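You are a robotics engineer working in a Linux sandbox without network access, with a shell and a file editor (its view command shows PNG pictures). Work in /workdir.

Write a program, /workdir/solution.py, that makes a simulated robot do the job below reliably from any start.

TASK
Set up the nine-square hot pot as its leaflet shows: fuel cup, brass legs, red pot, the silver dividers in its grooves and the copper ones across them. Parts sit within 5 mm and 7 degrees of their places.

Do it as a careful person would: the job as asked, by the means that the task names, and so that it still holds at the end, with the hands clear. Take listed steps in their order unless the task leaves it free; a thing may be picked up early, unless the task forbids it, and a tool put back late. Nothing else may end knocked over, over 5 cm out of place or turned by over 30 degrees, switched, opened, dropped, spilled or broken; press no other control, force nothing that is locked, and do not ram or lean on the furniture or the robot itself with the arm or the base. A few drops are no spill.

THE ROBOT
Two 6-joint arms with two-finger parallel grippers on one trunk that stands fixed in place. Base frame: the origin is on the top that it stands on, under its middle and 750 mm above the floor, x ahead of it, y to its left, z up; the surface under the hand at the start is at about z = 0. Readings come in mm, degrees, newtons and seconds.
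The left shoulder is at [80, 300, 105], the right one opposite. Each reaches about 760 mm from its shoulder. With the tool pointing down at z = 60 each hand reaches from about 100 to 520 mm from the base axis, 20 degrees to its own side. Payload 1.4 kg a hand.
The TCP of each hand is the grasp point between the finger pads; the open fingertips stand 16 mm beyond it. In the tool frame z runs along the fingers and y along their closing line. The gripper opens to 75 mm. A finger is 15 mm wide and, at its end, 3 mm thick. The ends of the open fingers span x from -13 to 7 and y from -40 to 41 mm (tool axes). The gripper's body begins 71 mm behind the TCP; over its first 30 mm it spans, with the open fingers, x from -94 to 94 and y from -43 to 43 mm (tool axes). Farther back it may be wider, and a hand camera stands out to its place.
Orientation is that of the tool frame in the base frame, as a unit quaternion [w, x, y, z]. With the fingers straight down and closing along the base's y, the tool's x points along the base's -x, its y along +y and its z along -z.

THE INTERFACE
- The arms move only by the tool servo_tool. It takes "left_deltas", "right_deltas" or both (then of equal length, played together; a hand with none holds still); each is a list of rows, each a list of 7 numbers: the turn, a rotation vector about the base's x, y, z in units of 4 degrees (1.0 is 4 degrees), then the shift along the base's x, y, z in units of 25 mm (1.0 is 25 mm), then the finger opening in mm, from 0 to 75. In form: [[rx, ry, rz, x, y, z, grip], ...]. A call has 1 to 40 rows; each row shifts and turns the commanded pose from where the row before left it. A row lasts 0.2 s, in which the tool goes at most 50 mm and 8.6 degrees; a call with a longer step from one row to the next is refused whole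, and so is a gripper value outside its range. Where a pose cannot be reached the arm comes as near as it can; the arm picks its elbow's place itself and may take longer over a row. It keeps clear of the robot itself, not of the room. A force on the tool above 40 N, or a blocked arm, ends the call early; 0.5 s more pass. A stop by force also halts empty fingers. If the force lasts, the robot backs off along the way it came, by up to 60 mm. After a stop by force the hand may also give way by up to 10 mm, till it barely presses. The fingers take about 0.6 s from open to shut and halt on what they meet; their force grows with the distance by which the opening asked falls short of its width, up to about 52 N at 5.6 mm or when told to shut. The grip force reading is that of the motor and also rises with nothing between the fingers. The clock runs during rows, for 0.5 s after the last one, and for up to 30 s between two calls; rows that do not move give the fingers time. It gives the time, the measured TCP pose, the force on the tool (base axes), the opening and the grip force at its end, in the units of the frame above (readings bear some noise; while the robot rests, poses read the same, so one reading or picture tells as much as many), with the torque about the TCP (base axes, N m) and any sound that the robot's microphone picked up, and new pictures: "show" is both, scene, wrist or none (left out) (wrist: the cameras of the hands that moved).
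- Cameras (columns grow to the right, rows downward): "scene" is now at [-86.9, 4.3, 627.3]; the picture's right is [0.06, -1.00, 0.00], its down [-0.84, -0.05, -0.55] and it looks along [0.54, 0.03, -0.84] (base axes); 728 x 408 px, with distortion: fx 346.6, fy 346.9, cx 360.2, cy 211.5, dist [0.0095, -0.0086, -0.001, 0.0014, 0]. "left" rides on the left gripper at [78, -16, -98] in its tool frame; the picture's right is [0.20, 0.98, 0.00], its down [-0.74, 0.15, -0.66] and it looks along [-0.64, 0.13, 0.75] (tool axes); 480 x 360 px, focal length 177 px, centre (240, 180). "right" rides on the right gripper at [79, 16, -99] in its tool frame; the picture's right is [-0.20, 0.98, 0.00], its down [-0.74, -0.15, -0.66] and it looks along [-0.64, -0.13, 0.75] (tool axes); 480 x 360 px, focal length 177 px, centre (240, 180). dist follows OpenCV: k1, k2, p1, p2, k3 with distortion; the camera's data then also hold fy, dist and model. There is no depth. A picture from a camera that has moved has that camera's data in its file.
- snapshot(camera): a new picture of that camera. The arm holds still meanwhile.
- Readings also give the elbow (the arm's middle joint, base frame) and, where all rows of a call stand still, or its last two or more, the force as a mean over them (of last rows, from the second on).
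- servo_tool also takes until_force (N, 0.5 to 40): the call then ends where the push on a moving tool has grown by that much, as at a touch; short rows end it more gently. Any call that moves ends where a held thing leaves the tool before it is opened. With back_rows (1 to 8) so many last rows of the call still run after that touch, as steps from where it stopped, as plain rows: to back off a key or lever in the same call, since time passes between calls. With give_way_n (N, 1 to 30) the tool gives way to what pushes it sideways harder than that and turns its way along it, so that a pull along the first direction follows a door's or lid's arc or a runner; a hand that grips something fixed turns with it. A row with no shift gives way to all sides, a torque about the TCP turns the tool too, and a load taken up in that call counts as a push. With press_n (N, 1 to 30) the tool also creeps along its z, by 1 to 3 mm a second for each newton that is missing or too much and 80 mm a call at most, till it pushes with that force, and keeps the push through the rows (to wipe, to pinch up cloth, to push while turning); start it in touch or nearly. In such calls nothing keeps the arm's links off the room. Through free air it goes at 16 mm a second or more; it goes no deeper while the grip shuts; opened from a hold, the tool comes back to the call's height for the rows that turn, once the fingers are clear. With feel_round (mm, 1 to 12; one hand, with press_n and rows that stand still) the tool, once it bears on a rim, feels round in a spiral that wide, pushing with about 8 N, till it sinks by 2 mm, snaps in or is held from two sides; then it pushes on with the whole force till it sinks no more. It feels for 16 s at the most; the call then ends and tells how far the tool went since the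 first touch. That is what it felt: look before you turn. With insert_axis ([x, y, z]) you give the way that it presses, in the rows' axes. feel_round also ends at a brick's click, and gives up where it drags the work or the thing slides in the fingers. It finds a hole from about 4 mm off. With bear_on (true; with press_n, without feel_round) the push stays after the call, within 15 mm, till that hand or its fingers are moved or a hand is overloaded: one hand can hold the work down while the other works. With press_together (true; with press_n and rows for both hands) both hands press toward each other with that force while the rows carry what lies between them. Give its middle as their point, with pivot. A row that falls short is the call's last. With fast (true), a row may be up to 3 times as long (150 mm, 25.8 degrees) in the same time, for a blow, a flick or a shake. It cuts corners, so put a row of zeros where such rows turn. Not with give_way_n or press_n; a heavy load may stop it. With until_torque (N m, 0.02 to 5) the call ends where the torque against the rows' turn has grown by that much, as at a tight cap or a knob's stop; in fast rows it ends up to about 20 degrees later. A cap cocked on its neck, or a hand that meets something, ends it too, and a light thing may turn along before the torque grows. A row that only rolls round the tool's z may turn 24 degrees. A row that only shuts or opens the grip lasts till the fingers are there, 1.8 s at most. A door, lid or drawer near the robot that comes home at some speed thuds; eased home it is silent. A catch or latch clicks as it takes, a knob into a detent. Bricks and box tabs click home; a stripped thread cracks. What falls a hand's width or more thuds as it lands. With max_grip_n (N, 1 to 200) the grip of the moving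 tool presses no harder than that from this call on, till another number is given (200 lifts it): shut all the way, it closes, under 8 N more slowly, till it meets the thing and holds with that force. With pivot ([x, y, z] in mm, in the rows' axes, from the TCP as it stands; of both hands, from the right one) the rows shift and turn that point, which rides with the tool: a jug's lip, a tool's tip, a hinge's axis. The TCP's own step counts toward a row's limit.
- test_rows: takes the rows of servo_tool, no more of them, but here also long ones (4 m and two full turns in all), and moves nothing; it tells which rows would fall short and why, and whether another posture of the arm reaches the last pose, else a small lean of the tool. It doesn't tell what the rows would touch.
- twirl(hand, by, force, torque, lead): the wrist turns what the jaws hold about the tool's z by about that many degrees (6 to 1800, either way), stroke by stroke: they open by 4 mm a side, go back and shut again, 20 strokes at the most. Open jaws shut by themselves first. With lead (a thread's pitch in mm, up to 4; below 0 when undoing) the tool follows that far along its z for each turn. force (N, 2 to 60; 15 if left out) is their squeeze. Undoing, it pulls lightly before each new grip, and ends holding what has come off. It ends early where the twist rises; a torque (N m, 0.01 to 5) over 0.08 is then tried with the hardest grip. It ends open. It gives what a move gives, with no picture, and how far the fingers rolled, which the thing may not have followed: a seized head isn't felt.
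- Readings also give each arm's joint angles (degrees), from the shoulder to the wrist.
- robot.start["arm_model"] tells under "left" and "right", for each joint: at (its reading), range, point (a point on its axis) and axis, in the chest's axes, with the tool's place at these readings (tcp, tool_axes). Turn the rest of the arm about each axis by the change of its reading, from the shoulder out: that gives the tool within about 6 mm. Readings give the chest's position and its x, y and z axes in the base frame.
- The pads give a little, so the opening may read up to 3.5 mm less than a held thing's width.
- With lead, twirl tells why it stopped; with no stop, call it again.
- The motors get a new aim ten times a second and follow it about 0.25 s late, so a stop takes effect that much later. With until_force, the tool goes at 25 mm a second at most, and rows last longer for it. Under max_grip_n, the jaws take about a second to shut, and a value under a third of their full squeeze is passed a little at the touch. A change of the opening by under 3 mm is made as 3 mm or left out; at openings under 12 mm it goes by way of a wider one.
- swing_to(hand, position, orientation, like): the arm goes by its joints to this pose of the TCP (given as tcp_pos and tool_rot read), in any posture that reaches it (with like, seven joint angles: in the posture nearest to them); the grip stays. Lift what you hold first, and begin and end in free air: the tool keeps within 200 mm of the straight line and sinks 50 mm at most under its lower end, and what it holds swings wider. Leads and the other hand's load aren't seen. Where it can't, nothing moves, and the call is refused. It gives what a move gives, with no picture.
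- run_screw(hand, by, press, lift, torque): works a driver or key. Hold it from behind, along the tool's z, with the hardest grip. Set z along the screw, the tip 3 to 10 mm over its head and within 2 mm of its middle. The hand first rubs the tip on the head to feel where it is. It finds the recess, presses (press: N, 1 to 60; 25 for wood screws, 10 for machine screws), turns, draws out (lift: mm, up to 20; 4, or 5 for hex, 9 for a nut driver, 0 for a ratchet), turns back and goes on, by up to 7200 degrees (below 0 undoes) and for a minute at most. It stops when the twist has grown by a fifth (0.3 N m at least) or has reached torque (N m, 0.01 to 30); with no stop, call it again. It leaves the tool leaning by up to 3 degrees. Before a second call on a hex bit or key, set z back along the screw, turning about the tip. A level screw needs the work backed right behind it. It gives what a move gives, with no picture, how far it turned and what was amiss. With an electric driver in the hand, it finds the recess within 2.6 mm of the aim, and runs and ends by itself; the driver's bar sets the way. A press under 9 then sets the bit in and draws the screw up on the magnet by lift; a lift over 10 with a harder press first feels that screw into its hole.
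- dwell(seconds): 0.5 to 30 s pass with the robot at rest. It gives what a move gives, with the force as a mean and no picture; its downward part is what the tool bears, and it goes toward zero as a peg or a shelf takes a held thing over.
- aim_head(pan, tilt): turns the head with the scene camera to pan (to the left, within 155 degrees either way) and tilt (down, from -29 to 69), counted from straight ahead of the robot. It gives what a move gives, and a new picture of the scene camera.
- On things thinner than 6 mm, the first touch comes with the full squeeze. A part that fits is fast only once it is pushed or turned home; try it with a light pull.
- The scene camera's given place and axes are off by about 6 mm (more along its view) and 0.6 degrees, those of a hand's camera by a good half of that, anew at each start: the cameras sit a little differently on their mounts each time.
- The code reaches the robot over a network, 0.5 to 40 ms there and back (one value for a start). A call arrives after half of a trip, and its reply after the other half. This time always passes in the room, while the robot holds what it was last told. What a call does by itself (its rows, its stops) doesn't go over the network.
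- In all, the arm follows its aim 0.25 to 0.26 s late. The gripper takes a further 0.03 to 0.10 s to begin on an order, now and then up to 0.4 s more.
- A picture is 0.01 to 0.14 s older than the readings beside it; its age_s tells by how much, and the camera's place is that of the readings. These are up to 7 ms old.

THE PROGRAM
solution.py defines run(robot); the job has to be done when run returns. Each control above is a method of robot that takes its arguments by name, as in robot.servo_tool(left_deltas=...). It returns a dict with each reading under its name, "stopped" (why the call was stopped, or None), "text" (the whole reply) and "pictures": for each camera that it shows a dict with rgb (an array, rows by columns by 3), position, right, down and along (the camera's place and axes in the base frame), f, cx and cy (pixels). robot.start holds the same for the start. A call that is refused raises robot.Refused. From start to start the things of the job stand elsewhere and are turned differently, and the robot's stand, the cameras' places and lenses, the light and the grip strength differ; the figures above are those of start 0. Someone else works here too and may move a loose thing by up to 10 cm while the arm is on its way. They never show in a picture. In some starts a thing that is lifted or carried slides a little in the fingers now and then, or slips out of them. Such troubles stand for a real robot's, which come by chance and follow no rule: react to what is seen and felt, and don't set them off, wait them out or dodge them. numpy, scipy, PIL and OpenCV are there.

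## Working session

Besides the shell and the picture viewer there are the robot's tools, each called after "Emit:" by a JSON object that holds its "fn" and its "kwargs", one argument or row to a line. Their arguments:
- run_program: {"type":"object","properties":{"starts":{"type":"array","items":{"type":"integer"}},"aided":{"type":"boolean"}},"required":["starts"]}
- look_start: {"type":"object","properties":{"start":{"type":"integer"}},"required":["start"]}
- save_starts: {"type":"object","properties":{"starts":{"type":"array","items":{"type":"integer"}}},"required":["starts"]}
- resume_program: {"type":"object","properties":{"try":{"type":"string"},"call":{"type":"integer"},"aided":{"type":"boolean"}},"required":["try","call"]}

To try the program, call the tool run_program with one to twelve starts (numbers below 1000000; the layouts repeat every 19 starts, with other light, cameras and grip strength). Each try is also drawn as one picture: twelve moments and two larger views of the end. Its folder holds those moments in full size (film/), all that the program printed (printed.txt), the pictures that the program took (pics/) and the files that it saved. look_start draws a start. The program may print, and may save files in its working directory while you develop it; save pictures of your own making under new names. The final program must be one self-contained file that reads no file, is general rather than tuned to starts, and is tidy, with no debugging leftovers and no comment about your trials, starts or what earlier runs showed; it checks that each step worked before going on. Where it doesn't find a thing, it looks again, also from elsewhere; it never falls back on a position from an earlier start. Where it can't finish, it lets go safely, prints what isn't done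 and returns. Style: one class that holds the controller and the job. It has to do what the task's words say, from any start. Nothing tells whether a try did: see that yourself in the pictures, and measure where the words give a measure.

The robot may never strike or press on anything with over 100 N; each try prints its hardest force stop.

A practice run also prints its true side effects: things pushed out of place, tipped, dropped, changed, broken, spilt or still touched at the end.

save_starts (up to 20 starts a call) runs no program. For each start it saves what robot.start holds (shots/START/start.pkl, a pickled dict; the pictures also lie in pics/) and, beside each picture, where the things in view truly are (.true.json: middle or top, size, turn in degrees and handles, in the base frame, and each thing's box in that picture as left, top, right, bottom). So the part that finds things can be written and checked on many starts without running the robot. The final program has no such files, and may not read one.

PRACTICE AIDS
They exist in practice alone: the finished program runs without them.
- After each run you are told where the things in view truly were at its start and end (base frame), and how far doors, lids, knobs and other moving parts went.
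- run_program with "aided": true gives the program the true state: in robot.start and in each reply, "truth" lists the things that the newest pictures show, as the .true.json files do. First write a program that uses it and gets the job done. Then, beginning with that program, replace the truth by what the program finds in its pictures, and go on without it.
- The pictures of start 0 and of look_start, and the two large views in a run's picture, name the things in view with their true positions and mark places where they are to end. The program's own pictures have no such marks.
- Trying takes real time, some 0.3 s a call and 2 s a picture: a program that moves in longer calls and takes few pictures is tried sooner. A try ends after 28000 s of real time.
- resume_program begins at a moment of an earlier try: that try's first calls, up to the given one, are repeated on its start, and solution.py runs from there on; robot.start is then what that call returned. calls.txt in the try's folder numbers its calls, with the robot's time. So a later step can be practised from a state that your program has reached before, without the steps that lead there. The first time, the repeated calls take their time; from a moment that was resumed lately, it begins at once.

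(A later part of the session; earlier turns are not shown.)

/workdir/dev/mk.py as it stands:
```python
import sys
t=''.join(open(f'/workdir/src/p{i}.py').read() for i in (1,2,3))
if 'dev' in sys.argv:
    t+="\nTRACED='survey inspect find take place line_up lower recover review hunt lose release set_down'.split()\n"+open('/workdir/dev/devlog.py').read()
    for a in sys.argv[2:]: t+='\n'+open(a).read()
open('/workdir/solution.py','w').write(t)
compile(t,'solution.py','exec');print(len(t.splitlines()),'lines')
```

```bash
cd /workdir && sed -n 1,430p src/p3.py
```

```text
    def clearance(self, hand, path, opening, other_arm=(), load=None, skip=None):
        """The gap between an arm with its load (kind, pose in the hand) and all else, along a path."""
        carried = hand_balls(hand, opening)
        if load:
            points = apply(load[1], SHAPES[load[0]].edges[::2].mean(1))
            carried = np.r_[carried, np.c_[points, np.zeros(len(points))]]
        balls = np.array([self.arm_balls(hand, q, carried) for q in path])
        centres, radii, count = balls[..., :3], balls[..., 3], len(carried)
        x, y, z = centres.transpose(2, 0, 1)
        back, left, right = self.bounds
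        gap = np.minimum.reduce([z, (back - x) * 0.9 + z * 0.43,
                                 np.maximum(z - CLUTTER, np.minimum(left - y, y - right))])
        others = np.array([*MAST, *other_arm])
        apart = cdist(centres.reshape(-1, 3), others[:, :3]) - others[:, 3] - 6
        gap = np.minimum(gap, apart.min(1).reshape(gap.shape))
        own = np.linalg.norm(centres[:, :count, None] - centres[:, None, count:count + 4], axis=3)
        gap[:, :count] = np.minimum(gap[:, :count], own.min(2) - radii[0, count])
        for name in self.things():
            if name not in (skip, self.held[hand]):
                model, points = SHAPES[kind_of(name)], apply(invert(self.where(name)), centres)
                near = np.linalg.norm(points - model.centre, axis=2) - radii < model.radius + 25
                depth = np.tensordot(points[near], model.planes[..., :3], (1, 2)) + model.planes[..., 3]
                gap[near] = np.minimum(gap[near], depth.max(2).min(1))
        return np.delete(gap - radii, count, 1).min(1)

    def load_of(self, hand):
        name = self.held[hand]
        return name and (kind_of(name), self.local(name))

    def nearest(self, hand, T):
        """Joint readings that put the tool at or near T, leaning it if the joint limits demand it."""
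        for _ in range(20):
            q = self.motors(hand, T)
            q += max(0, LOW[2] + 2.5 - q[2]) * np.array([0, -0.49, 1, -0.51, 0, 0])
            allowed = np.clip(q, LOW + 2.5, HIGH - 2.5)
            if np.abs(q - allowed).max() < 0.1:
                break
            T = np.c_[self.tool_at(hand, allowed)[:, :3], T[:, 3]]
        return allowed

    def straight(self, hand, A, B):
        twist = difference(A, B)
        count = math.ceil(max(size(twist)[0] / 10, size(twist)[1] / 3, 1))
        return [self.nearest(hand, displaced(A, twist * t)) for t in np.linspace(0, 1, count + 1)]

    def swing(self, hand, a, b):
        """A path between joint readings that keeps to an even height and keeps the load upright."""
        A, B = self.tool_at(hand, a), self.tool_at(hand, b)
        up = self.local(self.held[hand])[:3, 2] if self.held[hand] else None
        count = math.ceil(max(size(difference(A, B))[0] / 14, np.abs(b - a).max() / 4, 1))
        path = []
        for t in np.linspace(0, 1, count + 1):
            T, blend = self.tool_at(hand, a + t * (b - a)), A + t * (B - A)
            T[2, 3] = blend[2, 3]
            if up is not None:
                T = displaced(T, [0, 0, 0, *np.cross(T[:3, :3] @ up, blend[:3, :3] @ up)])
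            path.append(self.nearest(hand, T))
        return path

    def route(self, hand, T, opening):
        """A path to T that passes well over all things: up, across and down."""
        start, best = self.tool_at(hand, joints(hand, self.goal[hand])), (-np.inf, None)
        for height, inward in itertools.product(range(0, 301, 30), (0, 70, -30)):
            if 0 < height < min(start[2, 3], T[2, 3]):
                continue
            ups = []
            for end in (start, T):
                toward = np.r_[[60, 300 * SIDE[hand]] - end[:2, 3], 0]
                high = raised(end, max(0, height - end[2, 3]))
                aside = pose(*toward * inward / np.linalg.norm(toward)) @ high
                ups.append(self.straight(hand, end, high) + self.straight(hand, high, aside) if inward > 0
                           else self.straight(hand, end, aside))
            path = ups[0] + self.swing(hand, ups[0][-1], ups[1][-1]) + ups[1][::-1]
            gap = self.clearance(hand, path, opening, self.balls_now(OTHER[hand]), self.load_of(hand))
            places = np.array([forward(hand, q)[:3, 3] for q in path])
            near_ends = [gap[i] - 2 + 0.15 * np.linalg.norm(places - places[i], axis=1) for i in (0, -1)]
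            slack = (gap - np.minimum(22, np.minimum(*near_ends))).min()
            if slack >= 0:
                return path
            if slack > best[0] and gap.min() > min(0, gap[0] - 3, gap[-1] - 3):
                best = slack, path
        if best[1] is None:
            raise RuntimeError(f'the {hand} arm has no clear way')
        return best[1]

    def strain(self, hand, T, rise):
        """The cost, as to the joint limits, of bringing the tool to T and straight up from there."""
        spare = room(self.motors(hand, T))
        if spare > 3:
            spare = min(spare, room(self.motors(hand, raised(T, rise))))
        tried = sum(side == hand and np.less(size(difference(T, tool)), 22).all() for side, tool in self.failures)
        return tightness(spare, 3, 14) + 8 * tried

    def crowding(self, hand, T, opening, other_arm=(), skip=None):
        """The cost, as to the things around, of bringing the open hand to T along its fingers."""
        path = [self.nearest(hand, backed(T, distance)) for distance in (0, 15, 40, STAND_OFF)]
        if path[-1][2] < LOW[2] + 8:
            return np.inf
        return tightness(self.clearance(hand, path, opening, other_arm, skip=skip).min(), 2, 10)

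    def open_seats(self, kind):
        taken = [seat for name, seat in self.seated.items() if kind_of(name) == kind]
        return [seat for seat in range(len(KINDS[kind].seats)) if seat not in taken]

    def plan_seating(self, hand, kind, seat, grasp):
        """The best way for a hand to fill a seat with a part in that grasp, or None."""
        if grasp.seating == np.inf:
            return None
        spec, options = KINDS[kind], []
        for turn in spec.turns:
            place = spec.seats[seat] @ pose(yaw=turn)
            T = self.where(spec.base) @ place @ grasp.pose
            options.append(Record(hand=hand, name=self.held[hand], spec=spec, seat=seat, place=place, tool=T,
                                  cost=grasp.seating + self.turn_costs.get((kind, turn), 0)
                                  + self.strain(hand, T, spec.hover)))
        return cheapest(options, lambda plan: self.crowding(hand, plan.tool, grasp.opening,
                                                            skip=self.held[OTHER[hand]]))

    def weigh_turns(self):
        """The copper dividers leave the least choice of grasps, so the pot is turned to suit them."""
        hand = 'left' if self.where('rack')[1, 3] > self.where('plate')[1, 3] else 'right'
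        pot, copper = KINDS['pot'], KINDS['copper']
        central = [grasp for grasp in copper.grasps if abs(grasp.pose[0, 3]) < 5 and grasp.seating < 2]
        for turn in pot.turns:
            base = self.where('plate') @ pot.seats[0] @ pose(yaw=turn)
            self.turn_costs['pot', turn] = sum(
                min(20, *(grasp.seating + self.strain(hand, base @ seat @ grasp.pose, copper.hover)
                          for grasp in central)) for seat in copper.seats)

    def seating_costs(self, kind, seat):
        """For each hand, what it costs to fill a seat from each grasp."""
        return {hand: np.array([plan.cost if plan else np.inf for plan in (
            self.plan_seating(hand, kind, seat, grasp) for grasp in KINDS[kind].grasps)]) for hand in SIDE}

    def with_hand_over(self, kind, costs):
        """The same costs, if the part may change hands once more on its way."""
        grasps, result = KINDS[kind].grasps, dict(costs)
        for hand in SIDE:
            onward = costs[OTHER[hand]] + [grasp.cost for grasp in grasps]
            useful = np.flatnonzero(onward < np.inf)
            useful = self.random.permutation(useful)[:160]
            if len(useful):
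                gaps = gaps_between(hand, grasps, [grasps[i] for i in useful])
                passed = HAND_OVER_COST + (tightness(gaps, 5, 22) + onward[useful]).min(1)
                result[hand] = np.minimum(costs[hand], passed)
        return result

    def present_grasp(self, hand):
        return changed(self.grasp[hand], pose=invert(self.local(self.held[hand])))

    def plan_pick(self, names, costs):
        """The best hand, part and grasp for picking up one of some like parts, or None."""
        spec = KINDS[kind_of(names[0])]
        options = [Record(hand=hand, name=name, grasp=grasp, tool=self.where(name) @ grasp.pose,
                          cost=grasp.cost + cost)
                   for name in names for hand in SIDE for grasp, cost in zip(spec.grasps, costs[hand]) if cost < np.inf]

        def effort(plan):
            cost = self.strain(plan.hand, plan.tool, spec.sunk + 25) if plan.tool[2, 2] < -0.2 else np.inf
            return cost if cost == np.inf else cost + self.crowding(plan.hand, plan.tool, plan.grasp.opening)

        return cheapest(options, effort)

    def plan_hand_over(self, giver, costs):
        """The best grasp and meeting place for the other hand to take the held part, or None."""
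        taker, name = OTHER[giver], self.held[giver]
        grasps = KINDS[kind_of(name)].grasps
        gaps = gaps_between(giver, [self.present_grasp(giver)], grasps)[0]
        options = [Record(hand=taker, name=name, grasp=grasp, tool=None, cost=grasp.cost + cost)
                   for grasp, cost in zip(grasps, costs[taker] + tightness(gaps, 2, 22))]

        def effort(plan):
            plan.meeting = self.plan_meeting(name, {giver: self.present_grasp(giver), taker: plan.grasp})
            return plan.meeting.cost if plan.meeting else np.inf

        return cheapest(sorted(options, key=lambda plan: plan.cost)[:12], effort)

    def plan_meeting(self, name, grasps):
        """A pose for a part at which both hands reach it in their grasps, or None."""
        left, right = grasps['left'].pose, grasps['right'].pose
        across = backed(left, 100)[:3, 3] - backed(right, 100)[:3, 3]
        ahead = np.cross(across, -left[:3, 2] - right[:3, 2]) + 1e-6
        axes = [axis / np.linalg.norm(axis) for axis in (ahead, across, np.cross(ahead, across))]
        back = invert(from_axes((left + right)[:3, 3] / 2, axes))
        options = []
        for values in self.random.uniform((180, -170, 110, -35, -100, -30), (420, 170, 300, 35, 40, 30), (500, 6)):
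            place = pose(*values) @ back
            if kind_of(name) == 'pot':
                place = pose(*place[:3, 3], yaw=math.degrees(math.atan2(place[1, 0], place[0, 0])))
            spare = min(room(joints(hand, backed(place @ grasps[hand].pose, distance)))
                        for hand in SIDE for distance in (0, STAND_OFF))
            options.append(Record(place=place, cost=tightness(spare, 7, 22) + (1 - place[2, 2]) / 2))

        def effort(meeting):
            q = {hand: self.motors(hand, meeting.place @ grasps[hand].pose) for hand in SIDE}
            arms = [self.arm_balls(hand, q[hand], hand_balls(hand, grasps[hand].opening)) for hand in SIDE]
            around = min(self.clearance(hand, [q[hand]], 50, load=(kind_of(name), invert(grasps[hand].pose)),
                                        skip=name)[0] for hand in SIDE)
            upper, whole = [arm[GRIPPER_BALLS:] for arm in arms], arms[::-1]
            apart = min((cdist(a[:, :3], b[:, :3]) - a[:, 3:] - b[:, 3]).min() for a, b in zip(upper, whole))
            return tightness(around, 15, 35) + tightness(apart, 8, 25)

        return cheapest(options, effort)

    def plan_taking(self, kind, seat):
        """The next grasp on the way to filling a seat: a pick, or a hand-over if a part is held."""
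        direct, giver = self.seating_costs(kind, seat), self.holder()
        waiting = [name for name in self.things() if kind_of(name) == kind and name not in self.seated]
        for names in filter(None, ([name for name in waiting if name in self.loose], waiting)):
            costs, enough = direct, min(map(np.min, direct.values())) + HAND_OVER_COST + 2
            for _ in range(4):
                plan = self.plan_hand_over(giver, costs) if giver else self.plan_pick(names, costs)
                if plan and (giver or plan.cost < enough):
                    return plan
                costs, enough = self.with_hand_over(kind, costs), np.inf
        raise RuntimeError(f'no hand can bring the {kind} to its place')

    def holder(self):
        return next((hand for hand in SIDE if self.held[hand]), None)

    def hardest_seat(self, kind):
        """The open seat to fill first, since the other parts would only make it harder."""
        seats = self.open_seats(kind)
        if len(seats) == 1:
            return seats[0]
        return max(seats, key=lambda seat: min(map(np.min, self.seating_costs(kind, seat).values())))

    # ---- moving

    def play(self, hand, poses, rest=2, **options):
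        """Sends the tool through poses, given as they are read, and lets it come to rest."""
        twists = []
        for twist in map(difference, [self.goal[hand]] + poses, poses):
            count = 1 + int(max(np.divide(size(twist), LONGEST_ROW)))
            twists += [twist / count] * count
        twists += [np.zeros(6)] * rest
        rows = [[*np.r_[np.degrees(t[3:]) / 4, t[:3] / 25].tolist(), float(self.opening[hand])] for t in twists]
        before = self.read_pose(hand)
        for first in range(0, len(rows), 40):
            self.reading = self.robot.servo_tool(**{f'{hand}_deltas': rows[first:first + 40]}, **options)
            stop = self.reading['stopped'] or 'out of reach' in self.reading['text'] and 'out of reach'
            if stop:
                break
        self.forget_play(hand, *size(difference(before, self.read_pose(hand))))
        self.goal[hand] = poses[-1] if poses else self.goal[hand]
        self.command[hand] = functools.reduce(displaced, twists, self.command[hand])
        short, askew = size(difference(self.read_pose(hand), self.goal[hand]))
        if stop or short > 25 or askew > 8:
            self.goal[hand] = self.command[hand] = self.read_pose(hand)
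            raise RuntimeError(f'the {hand} arm stopped short: {stop or "held back"}')
        if any(map(self.emptied, SIDE)):
            raise RuntimeError('a part has slipped out')

    def emptied(self, hand):
        return self.held[hand] is not None and self.read_width(hand) < 0.5 * self.grasp[hand].width

    def forget_play(self, hand, distance, angle):
        """The further an arm has moved, the less is known of the play in its joints."""
        kept, slot = math.exp(-distance / 120 - angle / 40) * 0.9, self.frames[hand].slot
        self.state[slot] *= kept
        self.covariance[slot] *= kept
        self.covariance[:, slot] *= kept
        self.loosen(hand, ARM_PLAY * math.sqrt(1 - kept ** 2))
        self.loosen(f'{hand} joints', np.full(6, math.radians(0.04) * math.sqrt(distance / 300)))

    def follow(self, hand, path, pace):
        """Runs along joint readings, easing in and out, at the most pace mm in a row."""
        poses = [self.goal[hand]] + [forward(hand, q) for q in path]
        path = np.array([joints(hand, poses[0])] + path)
        steps = [size(difference(a, b)) for a, b in zip(poses, poses[1:])]
        effort = np.cumsum([0] + [max(mm / pace, angle / min(8, pace / 4), 1e-6) for mm, angle in steps])
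        t = np.linspace(0, 1, math.ceil(1.5 * effort[-1]) + 1)[1:]
        timed = np.transpose([np.interp(effort[-1] * t * t * (3 - 2 * t), effort, q) for q in path.T])
        self.play(hand, [forward(hand, q) for q in timed])

    def move(self, hand, T, pace=15):
        self.follow(hand, self.straight(hand, self.tool_at(hand, joints(hand, self.goal[hand])), T), pace)

    def travel(self, hand, T):
        if not self.laden(hand):
            self.goal[hand] = self.command[hand]
        path = self.route(hand, T, self.read_width(hand) if self.held[hand] else self.opening[hand])
        self.follow(hand, path, 28 if self.held[hand] else 44)

    def laden(self, hand):
        return self.held[hand] is not None and KINDS[kind_of(self.held[hand])].heavy

    def trim(self, hand, tolerance=0.6):
        """Makes up for the distance by which the soft arm has come to rest off its goal."""
        goal = self.goal[hand]
        for _ in range(3):
            error = difference(self.read_pose(hand), goal)
            near = np.linalg.norm(error[:3] * [1, 1, 0.5]) < tolerance and size(error)[1] < 0.7 * tolerance
            if near or size(difference(self.read_pose(hand), self.command[hand]))[1] > 2.8 + 3 * self.laden(hand):
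                return
            self.goal[hand] = displaced(goal, -0.8 * error)
            self.play(hand, [goal])

    def unload(self, hand):
        """Lets the seat take a part's weight, so that the arm doesn't spring when the fingers open."""
        T = self.where(hand)
        self.attach(f'{hand} sag', f'{hand} joints', pose(), np.zeros(6))
        self.goal[hand] = self.command[hand]
        self.move(hand, T, 4)

    def grip(self, hand, opening, **options):
        self.opening[hand] = opening
        self.play(hand, [], rest=5, **options)

    def park(self, *hands):
        for hand in hands:
            if np.abs(self.read_joints(hand) - PARKED).max() > 8:
                self.travel(hand, self.tool_at(hand, PARKED))

    # ---- finding things

    def gaze(self, hand, point, roll=0, lean=0, tilt=28):
        """Points a hand's camera at a place from a safe height, and takes a picture."""
        azimuth = math.degrees(math.atan2(point[1] - 300 * SIDE[hand], point[0] - 60))
        self.park(OTHER[hand])
        for share, distance in itertools.product((1, 0.7, 0.4, 0), (150, 185, 220)):
            T = (pose(*point, yaw=azimuth, pitch=(28 - tilt) * share - 28, roll=lean * share)
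                 @ pose(z=distance, yaw=roll * share) @ DOWN)
            q = self.nearest(hand, T)
            if size(difference(T, self.tool_at(hand, q)))[1] < 12 and self.clearance(hand, [q], 75)[0] > 30:
                break
        self.travel(hand, T)
        return self.snapshot(hand)

    def views_of_table(self):
        """Pictures from more and more places: the head's first, then the hands'."""
        self.park(*SIDE)
        yield self.snapshot('scene')
        for pan in (20, -20, 0):
            yield self.aim_head(pan, HEAD_TILT)
        for hand, x, y in itertools.product(SIDE, (250, 420), (50, 280)):
            if not self.held[hand]:
                yield self.gaze(hand, (x, y * SIDE[hand], 70))

    def find(self, names):
        views = self.views_of_table()
        while names:
            view = next(views, None)
            if view is None:
                raise RuntimeError(f'the {names[0]} is nowhere to be seen')
            names = [name for name in names if not self.search(view, name)]

    def check_mount(self, hand):
        """Finds how a hand's camera sits on its mount from where it sees the fingers."""
        good = 0
        for opening in (75, 36, 55, 20, 66, 45):
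            self.grip(hand, opening)
            before = self.memory()
            result = self.fit(self.snapshot(hand), hand, 4, gripper_shape(hand, self.read_width(hand)).edges)
            if result.share < 0.75 or result.surprise > 4:
                self.recall(before)
            good += result.share >= 0.75 and result.surprise <= 4
            if good == 2:
                return

    def survey(self):
        """Finds the things, and learns each arm's errors by looking at them from several sides."""
        for hand in SIDE:
            T = self.where(hand)
            self.move(hand, raised(T, max(0, 185 - T[2, 3])), 25)
        for hand in SIDE:
            self.park(hand)
            self.check_mount(hand)
        self.aim_head(0, HEAD_TILT)
        self.find(list(LOOKS))
        self.fence()
        for hand, own in (('right', 'rack'), ('left', 'pot')):
            for name, roll, lean in (('plate', 0, 0), ('plate', 70, 12), ('plate', -70, -12), (own, 0, 0)):
                view = self.gaze(hand, self.where(name)[:3, 3] + [0, 0, 25 if name == 'plate' else 55], roll, lean)
                if self.see(view, name):
                    for other in LOOKS:
                        if other != name:
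                            self.see(view, other)
        self.weigh_turns()
        self.surveyed = True

    def fence(self, old=(0, 0, 0)):
        """Beyond the job's things the table isn't known to be free: behind, to the left and right."""
        points = np.concatenate([apply(self.where(name), SHAPES[kind_of(name)].edges[:, 0])
                                 for name in self.things() if name not in self.held.values()])
        bounds = points[:, 0].max() + 12, points[:, 1].max() + 45, points[:, 1].min() - 45
        self.bounds = max(bounds[0], old[0]), max(bounds[1], old[1]), min(bounds[2], old[2])

    def locate(self, view, name):
        """Measures a thing anew, as far as it is in sight; tells if it is about where it was."""
        return not self.in_sight(view, name) or self.see(view, name) or self.see(view, name, name, NUDGED)

    def lose(self, name):
        """Notes that a part is no longer where it was."""
        self.lost[name] = self.where(name)
        self.seated.pop(name, None)
        self.loose.discard(name)
        self.attach(name, None, NOWHERE, STANDING)

    def seat_under(self, name, ray=np.zeros(3)):
        """The seat that a part is found to sit in, with the exact place there; or None.

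        Along its own length, and along the ray on which it was seen, its place is known less well.
        """
        spec = KINDS[kind_of(name)]
        middle = pose(*spec.shape.centre)
        found = self.where(name) @ middle
        for (seat, place), turn in itertools.product(enumerate(spec.seats), spec.turns):
            place = place @ pose(yaw=turn)
            error = difference(self.where(spec.base) @ place @ middle, found)
            for axis in (ray, found[:3, 0]):
                error[:3] -= 0.5 * axis * (axis @ error[:3])
            if size(error)[0] < 4.5 and np.degrees(np.abs(error[3:])).max() < 5.5:
                return seat, place
        return None

    def sits(self, view, name):
        """Measures a seated part with an open mind; tells if it is in its seat, as far as it shows."""
        if not self.in_sight(view, name):
            return True
        before, centre = self.memory(), SHAPES[kind_of(name)].centre
        ray = apply(self.where(name), centre) - self.where(f'{view.camera} camera')[:3, 3]
        seat = (self.see(view, name, name, UNSEATED, pose(*centre), reach=4)
                and self.seat_under(name, ray / np.linalg.norm(ray)))
        self.recall(before)
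        return bool(seat)

    def inspect(self):
        """Looks at what has been built, for parts that have left their seats and aren't locked in by others."""
        built = set(map(kind_of, self.seated))
```

```bash
cd /workdir && sed -n 431,850p src/p3.py
```

```text
        base = 'pot' if 'pot' in built else 'plate'
        free = {'cup', 'leg'} if base == 'plate' else {'pot', 'copper' if 'copper' in built else 'silver'}
        top = self.where(base)[:3, 3] + [0, 0, 60]
        view = self.gaze('left' if top[1] > 0 else 'right', top, 20)
        if self.locate(view, base):
            for name in list(self.seated):
                if kind_of(name) in free and not self.sits(view, name):
                    self.lose(name)

    def review(self):
        """With the arms out of the way, checks where the things are, and finds those that have moved."""
        self.park(*SIDE)
        view = self.snapshot('scene')
        moved = [name for name in LOOKS if self.frames[name].parent is None and name not in self.lost
                 and not self.locate(view, name)]
        for name in KINDS.keys() & moved:
            self.lose(name)
        if moved or self.lost:
            for name in list(self.lost):
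                if not self.stands_free(view, name):
                    self.hunt(name)
                del self.lost[name]
            self.find([name for name in moved if name not in KINDS])
            self.fence(self.bounds)
            self.weigh_turns()
            self.park(*SIDE)
            view = self.snapshot('scene')
        self.backdrop = Record(image=view.image, places={name: self.where(name) for name in self.things()})

    # ---- finding a part that has fallen

    def stands_free(self, view, name):
        """Whether a lost cup or pot is found upright on the bare table."""
        heights, before = self.relief(), self.memory()
        if name in LOOKS and self.search(view, name):
            if not sample(heights, cells(apply(self.where(name), KINDS[name].wrapping[0]))).any():
                return True
        self.recall(before)
        return False

    def clue(self, view, name):
        """What a picture tells of a lost part: how its edges and its pixels speak for or against it."""
        kind, camera = kind_of(name), self.where(f'{view.camera} camera')
        back, lines = invert(camera), edge_maps(view, thin=True)
        telling = np.zeros_like(lines[0])
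        if kind in TINTS:
            telling += np.maximum(0.4 * metal_map(view.rgb, kind), -0.1)

        def blank(image, points):
            if apply(back, points)[:, 2].min() > 20:
                cv2.fillConvexPoly(image, cv2.convexHull(project(view, apply(back, points)).round().astype('i4')), 0)

        known, free, still = np.zeros_like(lines), np.ones_like(telling), 0
        for other in self.things():
            T = self.where(other)
            if kind_of(other) == kind:
                blank(telling, apply(T, SHAPES[kind].edges[:, 0]))
            ends = project(view, apply(back @ T, self.visible(view, other, self.things())[0]))
            for (a, b), direction in zip(ends.round().astype(int).tolist(), directions(ends)):
                for near in (direction - 1, direction, direction - 7):
                    cv2.line(known[near], a, b, 1, 2)
        for hand in SIDE:
            if hand == view.camera:
                for finger in gripper_shape(hand, self.read_width(hand)).solids[1:]:
                    blank(free, apply(self.where(hand), finger))
            else:
                for ball in self.balls_now(hand):
                    blank(free, ball[:3] + circle(1.2 * ball[3] + 8, 0, 12) @ back[:3, :3])
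        if view.camera == 'scene' and self.backdrop:
            change = np.linalg.norm(cv2.GaussianBlur(view.image - self.backdrop.image, (0, 0), 0.8), axis=2)
            change = np.clip(change / (2.5 * view.floor) - 1, -1, 1)
            blank(change, apply(self.backdrop.places[name], SHAPES[kind].edges[:, 0]))
            telling += change
            still = np.clip(-cv2.dilate(change, np.ones((5, 5))), 0, 1)
        lines *= (1 - 0.7 * known) * (1 - still)
        usual, edges = blurred(lines, 10), {}
        for blur in (1, 2, 4):
            unusual = np.minimum(2.5 * blur * (blurred(lines, blur) - usual), 0.8)
            edges[blur] = (unusual - 0.15 / blur - 0.3 * still) * free
        return Record(view=view, camera=camera, edges=edges, telling=telling * free,
                      skyline=skyline(self.relief(), camera[:3, 3]))

    def relief(self):
        """A map of the height of the known things over the table."""
        heights = np.zeros((700, 400), 'f4')
        solids = [apply(self.where(name), points) for name in self.things() if name not in self.held.values()
                  for points in SHAPES[kind_of(name)].solids]
        for points in sorted(solids, key=lambda points: points[:, 2].max()):
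            outline = cv2.convexHull(cells(points).round().astype('i4'))
            cv2.fillConvexPoly(heights, outline, max(0, points[:, 2].max()))
        return heights

    def resting_poses(self, name, heights, count=60000):
        """Random poses in which a lost part lies on the table or on the things near where it was."""
        spec, random = KINDS[kind_of(name)], self.random
        centre = spec.shape.centre
        poses = np.array([pose(roll=roll) for roll in (0, 90, 90, 180, 270, 270)])[random.integers(6, size=count)]
        poses = jostled(poses, centre, 0, random.uniform(-np.pi, np.pi, (count, 1)) * [0, 0, 1])
        shifts = random.normal(size=(count, 3)) * random.choice([50, 130], (count, 1))
        tilts = random.normal(size=(count, 3)) * random.choice([0, 0, 0.15, 0.3, 0.6], (count, 1)) * [1, 1, 0]
        poses = jostled(poses, centre, apply(self.lost[name], centre) - centre + shifts, tilts)
        points = apply_each(poses, spec.wrapping[0])
        depths = np.sort(sample(heights, cells(points)) - points[..., 2])
        rise = depths[np.arange(count), random.choice([-1, -15], count)]
        poses[:, 2, 3] += np.maximum(rise, -points[..., 2].min(1))
        return poses

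    def snug_poses(self, name):
        """The poses in which a lost part would be where it was, in a seat, or in a slot of the rack."""
        spec = KINDS[kind_of(name)]
        poses = [self.lost[name]] + ([self.backdrop.places[name]] if self.backdrop else [])
        poses += [self.where(spec.base) @ seat @ pose(yaw=turn) for seat in spec.seats for turn in spec.turns]
        return np.array(poses + [self.where('rack') @ pose(x, y, 8) for x in range(-60, 61, 10)
                                 for y in sorted({y for _, y in RACKED.values()})])

    def best_guess(self, name, clues, refuted):
        """The pose at which a lost part rests on something and best explains the pictures."""
        spec, heights, random = KINDS[kind_of(name)], self.relief(), self.random
        model, low, high = spec.shape, cv2.erode(heights, np.ones((5, 5))), cv2.dilate(heights, np.ones((7, 7)))
        twins = [apply(self.where(other), model.centre) for other in self.things()
                 if kind_of(other) == kind_of(name)]

        def merit(poses, blur):
            points = apply_each(poses, thinned(model.edges, 50)[:, 0])
            centres = apply_each(poses, model.centre[None])[:, 0]
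            sunk = (sample(low, cells(points)) - points[..., 2]).max(1)
            afloat = np.maximum(points[..., 2] - sample(high, cells(points)) - 1.5, 0)
            inward = np.maximum((centres[:, None] - points) @ circle(1, 0, 8).T - 2, 0)
            unsteady = (inward + 2 * afloat[..., None]).min(1).max(1)
            far = np.linalg.norm((centres - self.lost[name][:3, 3])[:, :2], axis=1)
            score = resemblance(clues, kind_of(name), poses, blur) - 0.004 * np.maximum(far - 70, 0)
            score -= 0.1 * (cdist(centres, np.reshape(refuted, (-1, 3))) < 40).sum(1)
            score -= (cdist(centres, twins) < 8).any(1)
            return score - 0.02 * (np.clip(sunk - 1, 0, 20) + np.minimum(unsteady, 30)) / blur ** 0.5

        def merits(poses, blur):
            return np.concatenate([merit(chunk, blur) for chunk in np.array_split(poses, len(poses) // 500 + 1)])

        poses, snug = self.resting_poses(name, low), self.snug_poses(name)
        for keep, blur, step in ((600, 4, 9), (400, 4, 6), (300, 2, 5), (200, 2, 4), (120, 2, 3), (80, 2, 2),
                                 (60, 1, 2), (40, 1, 1.5), (25, 1, 1), (15, 1, 0.7), (8, 1, 0.5)):
            poses = np.r_[poses, snug]
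            poses = poses[np.argsort(-merits(poses, blur))[:keep]]
            for _ in range(3):
                tries = np.repeat(poses, 24, 0)
                for axis in range(3):
                    tries[axis + 1::24] = jostled(poses, model.centre, 0, np.pi * poses[:, :3, axis])
                steps = step * random.normal(size=(2, len(tries), 3)) * (random.random((2, len(tries), 3)) < 0.55)
                steps[:, ::24] = 0
                tries = jostled(tries, model.centre, steps[0], steps[1] * 1.5 / model.radius)
                poses = tries[merits(tries, blur).reshape(-1, 24).argmax(1) + 24 * np.arange(len(poses))]
        return poses[merits(poses, 1).argmax()]

    def hunt(self, name):
        """Looks for a lost part from more and more sides, until two pictures agree on where it is."""
        centre, refuted, sightings = SHAPES[kind_of(name)].centre, [], []
        self.park(*SIDE)
        clues = [self.clue(self.snapshot('scene'), name)]
        T = self.best_guess(name, clues, refuted)
        for *aim, turn in ((0, 0, -15, 0), (75, 25, 10, 0), (-75, -25, 10, 0), (0, 0, 28, 1), (40, -25, -5, 0),
                           (-40, 25, -5, 0), (60, 15, 15, 1), (-60, -15, 15, 1)):
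            point = np.clip(apply(T, centre), (150, -560, 30), (540, 560, 200))
            hand = 'left' if (point[1] > 0) != (turn and abs(point[1]) < 120) else 'right'
            view = self.gaze(OTHER[hand] if self.held[hand] else hand, point, *aim)
            for other in LOOKS:
                self.see(view, other, reach=5)
            before = self.memory()
            for other in self.things():
                if self.frames[other].parent == 'rack':
                    self.see(view, other, other, JOLTED, reach=5)
            clues.append(self.clue(view, name))
            self.recall(before)
            T = self.best_guess(name, clues, refuted)
            self.attach(name, None, T, np.zeros(6))
            if self.see(view, name, name, UNSETTLED / 2, pose(*centre), reach=2):
                sightings.append(apply(self.where(name), centre))
                if len(clues) > 3 and (cdist(sightings[-1:], sightings) < 8).sum() > 1:
                    break
            else:
                refuted.append(apply(T, centre))
            self.attach(name, None, NOWHERE, STANDING)
        else:
            self.attach(name, None, self.lost[name], STANDING)
            if not self.seat_under(name):
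                self.attach(name, None, NOWHERE, STANDING)
                raise RuntimeError(f'the {name} is nowhere to be seen')
            print(f'The {name} was felt to go in, but does not show in the pictures.')
        found = self.seat_under(name)
        if found and found[0] in self.open_seats(kind_of(name)):
            self.note_seated(name, *found)
        else:
            self.loose.add(name)

    # ---- the steps of the job

    def see_held(self, view, hand):
        """Measures how the part lies in the hand: as before, slid down, or shifted in any way.

        All pictures show it alike and share their errors, so they are not added up.
        """
        name, grasp, before = self.held[hand], self.grasp[hand], self.memory()
        if not self.in_sight(view, name):
            return
        up, options = self.where(hand)[2, :3] * [1, 0, 1], []
        guesses = [(grasp.pose, 1, 0), (grasp.pose, 4, 4)]
        guesses += [(grasp.first @ pose(*drop * up), 1, 1.8) for drop in range(0, 25, 6)]
        for G, scale, cost in guesses:
            self.attach(name, hand, invert(G), np.zeros(6))
            self.loosen(name, grasp.slide * [scale, 1, scale, 1, scale, 1], G)
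            match = self.fit(view, name, 8 * scale + 4)
            if self.convincing(view, match):
                options.append(Record(cost=cost - match.evidence, memory=self.memory(),
                                      grasp=self.present_grasp(hand) if cost else grasp))
            self.recall(before)
        if not options:
            raise RuntimeError(f'the {name} is not seen in the hand')
        best = min(options, key=lambda option: option.cost)
        self.recall(best.memory)
        self.grasp[hand] = best.grasp

    def take(self, plan):
        """Takes a part, from where it stands or lies or from the other hand."""
        hand, name, grasp, spec = plan.hand, plan.name, plan.grasp, KINDS[kind_of(plan.name)]
        giver, racked = self.holder(), self.frames[name].parent == 'rack'
        self.park(hand if giver else OTHER[hand])
        if giver:
            self.travel(giver, plan.meeting.place @ invert(self.local(name)))
            self.see_held(self.snapshot(giver), giver)
        self.opening[hand] = grasp.opening
        self.travel(hand, backed(self.where(name) @ grasp.pose, STAND_OFF))
        for distance in (40, 0):
            view = self.snapshot(hand)
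            if racked and not self.locate(view, 'rack'):
                raise RuntimeError('the rack is not where it was')
            if not self.locate(view, name):
                if not giver:
                    self.lose(name)
                raise RuntimeError(f'the {name} is not where it was')
            self.move(hand, backed(self.where(name) @ grasp.pose, distance))
            self.trim(hand, 0.8)
        if grasp.press:
            self.move(hand, backed(self.where(name) @ grasp.pose, -grasp.press), 3)
        self.grip(hand, 0, max_grip_n=spec.squeeze)
        if abs(self.read_width(hand) - grasp.width) > 2 + grasp.width / 20:
            self.grip(hand, grasp.opening)
            self.move(hand, backed(self.where(hand), STAND_OFF))
            if not giver:
                self.lose(name)
            raise RuntimeError(f'the {name} is not between the fingers')
        self.loose.discard(name)
        G = backed(grasp.pose, 1 - grasp.press if grasp.press else 0)
        self.held[hand], self.grasp[hand], self.fumbles = name, changed(grasp, pose=G, first=G), 0
        self.attach(name, hand, invert(G), np.zeros(6))
        self.loosen(name, grasp.slide, G)
        self.loosen(f'{hand} sag', LOAD_SAG * spec.heavy)
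        if giver:
            self.release(giver)
            self.park(giver)
        else:
            self.move(hand, raised(self.where(hand), spec.sunk + 20), 8)
            self.trim(hand, 3)
        if racked:
            self.loosen('rack', spread(1, 1, 0, 0, 0, 0.4))
        self.see_held(self.snapshot(hand), hand)

    def release(self, hand):
        self.held[hand] = None
        self.grip(hand, self.grasp[hand].opening)
        self.move(hand, backed(self.where(hand), STAND_OFF))

    def tool_for(self, plan, height):
        """The tool's pose at which the held part stands at a height over its seat."""
        return raised(self.where(plan.spec.base) @ plan.place, height) @ invert(self.local(plan.name))

    def line_up(self, plan):
        hand, spec = plan.hand, plan.spec
        for count in range(4):
            view = self.snapshot(hand)
            self.see_held(view, hand)
            if not self.locate(view, spec.base):
                raise RuntimeError(f'the {spec.base} is not where it was')
            off, askew = size(difference(self.where(hand), self.tool_for(plan, spec.hover)) * [1, 1, .3, 1, 1, 1])
            if count and off < 1.2 and askew < 0.8:
                return
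            self.move(hand, self.tool_for(plan, spec.hover))
            self.trim(hand)

    def lower(self, plan):
        """Lowers the held part into its seat, a little at a time; tells at what height it was stopped."""
        hand, spec = plan.hand, plan.spec
        self.move(hand, self.tool_for(plan, spec.entry + 4), 6)
        self.trim(hand)
        free = self.read_push(hand)
        for height in np.linspace(spec.entry - 4, -4, math.ceil(spec.entry / 8) + 1):
            self.move(hand, self.tool_for(plan, height), 3)
            left = self.where(hand)[2, 3] - self.tool_for(plan, 0)[2, 3]
            if left - height > 2.5 and self.read_push(hand) - free > 6:
                return max(left, 0)
        return 0

    def place(self, plan):
        hand, name, spec = plan.hand, plan.name, plan.spec
        self.travel(hand, self.tool_for(plan, spec.hover + 12))
        exact = plan.place
        for count, (x, y) in enumerate(((0, 0), (0, 0), (2.5, 1), (-2.5, -1), (-1, 2), (1, -2))):
            plan.place = exact @ pose(x, y)
            self.line_up(plan)
            left = self.lower(plan)
            if left < min(5 + 1.5 * count, 0.6 * spec.entry):
                break
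            self.move(hand, self.tool_for(plan, spec.hover), 8)
        else:
            raise RuntimeError(f'the {name} does not go in')
        if spec.heavy:
            self.unload(hand)
        else:
            self.move(hand, self.tool_for(plan, left / 2), 3)
        self.note_seated(name, plan.seat, exact)
        self.release(hand)
        view = self.snapshot(hand)
        self.locate(view, spec.base)
        if self.sits(view, name):
            self.see(view, name)
        else:
            self.inspect()

    def note_seated(self, name, seat, place):
        spec = KINDS[kind_of(name)]
        self.seated[name] = seat
        self.attach(name, spec.base, place, spec.play)

    def fill(self, kind):
        """Brings one part of a kind to its seat."""
        seat = self.hardest_seat(kind)
        while seat in self.open_seats(kind):
            hand = self.holder()
            seating = hand and self.plan_seating(hand, kind, seat, self.present_grasp(hand))
            self.plan = seating or self.plan_taking(kind, seat)
            (self.place if seating else self.take)(self.plan)
            self.plan = None

    def recover(self):
        """After trouble: waits till all is at rest, notes what has been lost, and gets the hands clear."""
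        self.reading = self.robot.dwell(seconds=3)
        for hand in filter(self.emptied, SIDE):
            self.lose(self.held[hand])
            self.held[hand] = self.plan = None
            self.attach(f'{hand} sag', f'{hand} joints', pose(), np.zeros(6))
            self.goal[hand] = self.command[hand]
        if self.plan and self.plan.tool is not None:
            self.failures.append((self.plan.hand, self.plan.tool))
        for name in [] if self.lost else list(self.loose):
            self.lose(name)
        self.plan = None
        for hand in SIDE:
            q, width = self.read_joints(hand), self.read_width(hand)
            if self.clearance(hand, [q], width, self.balls_now(OTHER[hand]), self.load_of(hand))[0] < 8:
                T = self.where(hand)
                self.move(hand, raised(T, 40) if self.held[hand] else backed(T, 40), 8)
        self.fumbles += 1
        if self.holder() and self.fumbles >= MOST_FUMBLES:
            self.set_down(self.holder())

    def set_down(self, hand):
        """Lets go of the held part on a free spot of the table, where it may topple."""
        name = self.held[hand]
        points = apply(self.where(name), SHAPES[kind_of(name)].edges[:, 0])
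        lowered = pose(*-points.mean(0)[:2], -points[:, 2].min()) @ self.where(hand)
        spots = [Record(tool=pose(*spot) @ lowered) for spot in lattice(range(160, 521, 30), range(-420, 421, 30))]
        for spot in spots:
            spot.cost = self.strain(hand, spot.tool, 30)
        spot = cheapest(spots, lambda spot: tightness(self.clearance(
            hand, [self.motors(hand, raised(spot.tool, 9))], 30, load=self.load_of(hand))[0], 5, 9))
        if spot:
            self.travel(hand, raised(spot.tool, 30))
            self.move(hand, spot.tool, 4)
            self.lose(name)
            self.release(hand)

    def advance(self):
        """Does the next step of the job; tells if there is none left."""
        if not self.surveyed:
            self.survey()
        self.review()
        kinds = [kind for kind in KINDS if self.open_seats(kind)]
        if kinds:
            self.fill(kind_of(self.held[self.holder()]) if self.holder() else kinds[0])
            return False
        self.inspect()
        self.park(*SIDE)
        return not self.lost

    def attempt(self, step):
        """Runs a step; gives its result, or None if it ran into trouble."""
        try:
            return step() or False
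        except (RuntimeError, np.linalg.LinAlgError, self.robot.Refused) as trouble:
            print(f'Trouble: {trouble}.')
            return None

    def run(self):
        troubles = 0
        while troubles < MOST_TROUBLES:
            done = self.attempt(self.advance)
            if done:
                print('The hot pot is set up.')
                return
            if done is None:
                troubles += 1
                self.attempt(self.recover)
        if self.holder():
            self.attempt(lambda: self.set_down(self.holder()))
        self.attempt(lambda: self.park(*SIDE))
        print('Not in place:', ', '.join(name for name in ('cup', 'pot', *RACKED) if name not in self.seated))


def run(robot):
    HotPot(robot).run()
```

```bash
cd /workdir && python dev/mk.py && wc -l solution.py && sed -n 346,356p src/p1.py && cat dev/t23.py && cat dev/x_drop.py && cat dev/devlog.py && cat dev/rep.py | head -80
```

```text
1846 lines
1846 solution.py
def grasp(T, width, opening, slide, cost=0.0, tilt=None, press=0):
    """A way to hold a part: the tool's pose on it, and how the part may slide (in tool axes).

    Only a grasp with a tilt can seat the part. With press, the fingers go on to what it lies on.
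    """
    return Record(pose=T, width=width, opening=opening, slide=spread(*slide), cost=cost, press=press,
                  seating=np.inf if tilt is None else ((tilt - 18) / 12) ** 2)


def face_grasps(thickness, opening, seating, others):
    """Grasps on the faces of a flat part, at spots (x, z, cost) that can seat it and at others."""
import sys; sys.path.insert(0,'/workdir/dev')
from rep import *
S={}
for d in ('015_start1002','015_start1003','015_start1005','015_start1006'):
    R=Run(d);E=[e for e in R.log if e['kind']=='recover'];S[d]=E[-2]['before']
pickle.dump(S,open('/workdir/dev/stuck.pkl','wb'))
for d,D in S.items():
    J=R.at(D);print(d,J.loose,J.seated,len(J.failures))
    kind=kind_of(list(J.loose)[0]);spec=KINDS[kind]
    for name in [n for n in J.things() if kind_of(n)==kind and n not in J.seated]:
        out=[]
        for h in SIDE:
            for g in spec.grasps:
                T=J.where(name)@g.pose
                if T[2,2]>-.2 or room(J.motors(h,T))<3: continue
                path=[J.nearest(h,backed(T,x)) for x in (0,15,40,STAND_OFF)]
                gap=J.clearance(h,path,g.opening)
                out.append((gap.min(),h,g.width,g.pose[:3,3].round().tolist(),round(math.degrees(math.acos(-T[2,2]))),J.strain(h,T,spec.sunk+25),path[-1][2]>LOW[2]+8))
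        out.sort(key=lambda o:-o[0]);print(' ',name,len(out))
        for o in out[:5]: print('     %.1f'%o[0],*o[1:])
DROP = dict(cup=.25, leg=.35, pot=.1, silver=.5, copper=.5)
_travel = Dev.travel
def travel(s, hand, T):
    if not hasattr(s, 'dropped'):
        s.dropped = set(); s.rnd = np.random.default_rng(int(abs(s.robot.start['left_tcp_pos'][0] * 10 + s.robot.start['right_tcp_pos'][1] * 1000)))
    name = s.held[hand]
    if name and name not in s.dropped:
        s.dropped.add(name)
        if s.rnd.random() < DROP[kind_of(name)]:
            path = s.route(hand, T, s.read_width(hand))
            s.follow(hand, path[:max(2, int(len(path) * s.rnd.uniform(.1, .95)))], 28)
            trace('!! DROP', name, s.where(name)[:3, 3].round())
            s.opening[hand] = s.grasp[hand].width + 8
            s.play(hand, [displaced(s.goal[hand], np.r_[s.rnd.normal(size=2) * 4 * k, 0, 0, 0, 0]) for k in (1, 2)], rest=3)
            s.grip(hand, 0)
    _travel(s, hand, T)
Dev.travel = travel


# ---- development logging
import pickle, traceback, time, builtins
TRACE = []


def EXTRA(J):
    pass



def trace(*a):
    TRACE.append(' '.join(map(str, a)))
    if '!!' in TRACE[-1] or 'STOPPED' in TRACE[-1] or 'Traceback' in TRACE[-1]:
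        builtins.print(TRACE[-1])


class Proxy:
    def __init__(s, robot):
        s.r, s.n, s.start, s.Refused, s.calls, s.last = robot, 0, robot.start, robot.Refused, [], None

    def __getattr__(s, name):
        def call(**k):
            s.n += 1
            d = getattr(s.r, name)(**k)
            e = {a: b for a, b in d.items() if a != 'pictures'}
            e['pictures'] = {c: {a: b for a, b in p.items() if a != 'rgb'} for c, p in (d.get('pictures') or {}).items()}
            s.calls.append((s.n, name, k, e))
            s.last = e
            if d.get('stopped'):
                trace(f'   #{s.n} STOPPED {d["stopped"]}')
            return d
        return call


class Dev(HotPot):
    def __init__(s, robot):
        s.log = []
        super().__init__(robot)

    def snapshot(s, camera):
        v = super().snapshot(camera)
        s.log.append(dict(kind='snap', pic=v.n, camera=camera, before=s.dump(), truth=v.truth))
        return v

    def dump(s):
        return dict(memory=tuple(s.memory()), reading={a: b for a, b in s.reading.items() if a != 'pictures'}, held=dict(s.held),
                    opening=dict(s.opening), seated=dict(s.seated), lost=dict(s.lost), loose=set(s.loose), failures=list(s.failures), grasp=dict(s.grasp), command=dict(s.command), turn_costs=dict(s.turn_costs), shares={k: list(v) for k, v in s.shares.items()}, goal=dict(s.goal), bounds=s.bounds, n=s.robot.n)

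    def make_view(s, camera, picture):
        v = super().make_view(camera, picture)
        v.n = s.robot.n
        v.truth = (s.robot.last or {}).get('truth')
        return v

    def fit(s, view, name, *a, **k):
        before = s.dump()
        A = s.where(name)
        r = super().fit(view, name, *a, **k)
        s.log.append(dict(kind='fit', pic=view.n, camera=view.camera, name=name, a=a, k=k, before=before, after=s.dump(), r=vars(r), truth=view.truth))
        d = difference(A, s.where(name))
        trace(f'     #{view.n} {view.camera[0]} {name:9s} ' + ' '.join(f'{a} {b:.2f}' for a, b in vars(r).items() if np.ndim(b) == 0)
              + f' moved {np.round(d[:3], 1)} {np.round(np.degrees(d[3:]), 1)}')
        return r


def traced(name):
    def method(s, *a, **k):
        def short(x):
            if isinstance(x, Record):
                return f'<{getattr(x, "name", "")} {getattr(x, "hand", "")}>'
            if isinstance(x, np.ndarray):
                return str(np.round(x[:3, 3])) if x.shape == (4, 4) else ''
            return str(x)[:40]
        trace(f'#{s.robot.n} t={s.reading["t"]:.0f} {name}', *map(short, a))
        s.log.append(dict(kind=name, before=s.dump(), a=[x for x in a if not hasattr(x, 'rgb') and not callable(x)]))
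        try:
            return getattr(HotPot, name)(s, *a, **k)
        except RuntimeError as e:
            trace(f'#{s.robot.n} ! {name}: {e}')
            raise
    return method


for _name in TRACED:
    if hasattr(HotPot, _name):
        setattr(Dev, _name, traced(_name))


def run(robot):
    np.set_printoptions(precision=1, suppress=True, linewidth=170)
    P = Proxy(robot)
    J = Dev(P)
    try:
        J.run()
        EXTRA(J)
    except Exception:
        trace(traceback.format_exc())
    finally:
        for e in J.log:
            if 'a' in e and e['kind'] != 'fit':
                e['a'] = [{k: v for k, v in vars(x).items() if k != 'spec'} if isinstance(x, Record) else x for x in e['a']]
        pickle.dump(dict(log=J.log, calls=P.calls, end=J.dump()), open('log.pkl', 'wb'))
        open('trace.txt', 'w').write('\n'.join(TRACE))
        print('cpu', time.process_time(), 'calls', P.n, 't', J.reading['t'])


def report(s, name):
    T = s.where(name)
    c = apply(T, SHAPES[kind_of(name)].centre)
    key = dict(cup='cup', leg='leg', pot='hot pot', silver='silver', copper='copper')[kind_of(name)]
    seen = [t for call in s.robot.calls[-6:] for t in call[3].get('truth') or [] if key in t['name']]
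    t = min(seen, key=lambda t: np.linalg.norm(t['centre'] - c)) if seen else {}
    return f"{name} at {c.round()} tilt {math.degrees(math.acos(np.clip(T[2, 2], -1, 1))):.0f} true {t.get('centre')} tilt {t.get('tilt')} {'seated' if name in s.seated else ''}"


_hunt = Dev.hunt
def hunt(s, name):
    t = time.process_time()
    _hunt(s, name)
    trace('!! found', report(s, name), f'cpu {time.process_time() - t:.0f}')
Dev.hunt = hunt
_guess = Dev.best_guess
def best_guess(s, name, clues, refuted):
    before = s.dump()
    T = _guess(s, name, clues, refuted)
    s.log.append(dict(kind='guess', name=name, before=before, T=T, refuted=list(refuted), clues=[(c.view.n, c.camera) for c in clues], backdrop=s.backdrop and (s.backdrop_n, s.backdrop.places)))
    trace('     guess', apply(T, SHAPES[kind_of(name)].centre).round(), T[2, :3].round(2).tolist())
    return T
Dev.best_guess = best_guess
_review = Dev.review
def review(s):
    _review(s)
    s.backdrop_n = max(c[0] for c in s.robot.calls if 'scene' in c[3]['pictures'])
Dev.review = review
# offline access to a run's log
import sys,pickle,os,json
os.environ['OMP_NUM_THREADS']='1';os.environ['OPENBLAS_NUM_THREADS']='1'
exec(compile(''.join(open(f'/workdir/src/p{i}.py').read() for i in (1,2,3)),'sol','exec'))
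exec(open('/workdir/dev/show.py').read())
np.set_printoptions(precision=1,suppress=True,linewidth=170)
class Run:
    def __init__(s,d):
        s.d=d if '/' in d else '/workdir/runs/'+d;L=pickle.load(open(s.d+'/log.pkl','rb'));s.log,s.end=L['log'],L['end'];s.calls={c[0]:c for c in L['calls']}
        import glob;F=sorted(glob.glob(s.d+'/pics/*.png'),key=lambda f:int(f.split('/')[-1].split('_')[0]));N=[n for n,c in s.calls.items() if c[3]['pictures']];s.file=dict(zip(N[::-1],F[::-1]))
        s.J=HotPot(Record(start=s.log[0]['before']['reading'],Refused=KeyError));s.fits=[e for e in s.log if e['kind']=='fit']
    def at(s,D):
        J=s.J;J.recall(D['memory']);J.reading=D['reading']
        for k in D:
            if k not in('memory','reading','n'): setattr(J,k,dict(D[k]) if isinstance(D[k],dict) else D[k])
        return J
    def view(s,n,cam=None):
        P=s.calls[n][3]['pictures'];cam=cam or list(P)[0]
        return s.J.make_view(cam,dict(P[cam],rgb=cv2.imread(s.file[n])[...,::-1].copy()))
    def last(s,n): return [e for e in s.fits if e['pic']==n]
    def show(s,ns,out='/workdir/dev/a.png',scale=2,cols=2,crop=None,names=None):
        ims=[]
        for n in ns:
            E=s.last(n);J=s.at(E[-1]['after']);v=s.view(n)
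            ims.append(overlay(J,v,names or list({e['name'] for e in E}),scale,crop))
        tile(ims,out,cols)
if __name__=='__main__':
    Run(sys.argv[1]).show([int(a) for a in sys.argv[2:]])
```

```bash
cd /workdir && cat dev/t21.py; time timeout 560 python dev/findev.py rack 0 0 | tail -15
```

```text
import sys; sys.path.insert(0,'/workdir/dev')
from findev import *
for d in sys.argv[1:]:
    R=Run(d);F=[f for f in R.fits if f['camera']=='scene' and f['name']=='rack'][1:];out=[]
    for f in F[3::2]+F[-1:]:
        J=R.at(f['after']);A=J.where('rack');J.shares={k:list(v) for k,v in J.shares.items()};n=sum(J.frames[p].parent=='rack' for p in RACKED)
        J.attach('rack',None,NOWHERE,STANDING);ok=J.search(R.view(f['pic']),'rack');s=size(difference(A,J.where('rack')))
        out.append(f'{n}:'+(f'{s[0]:.0f}/{s[1]:.0f}' if ok else 'NONE'))
    print(d,' '.join(out),flush=True)
26 [0.81, 0.82, 0.87, 0.94] 4.394848387192307
real	2m0.167s
user	1m53.687s
sys	0m1.197s
```

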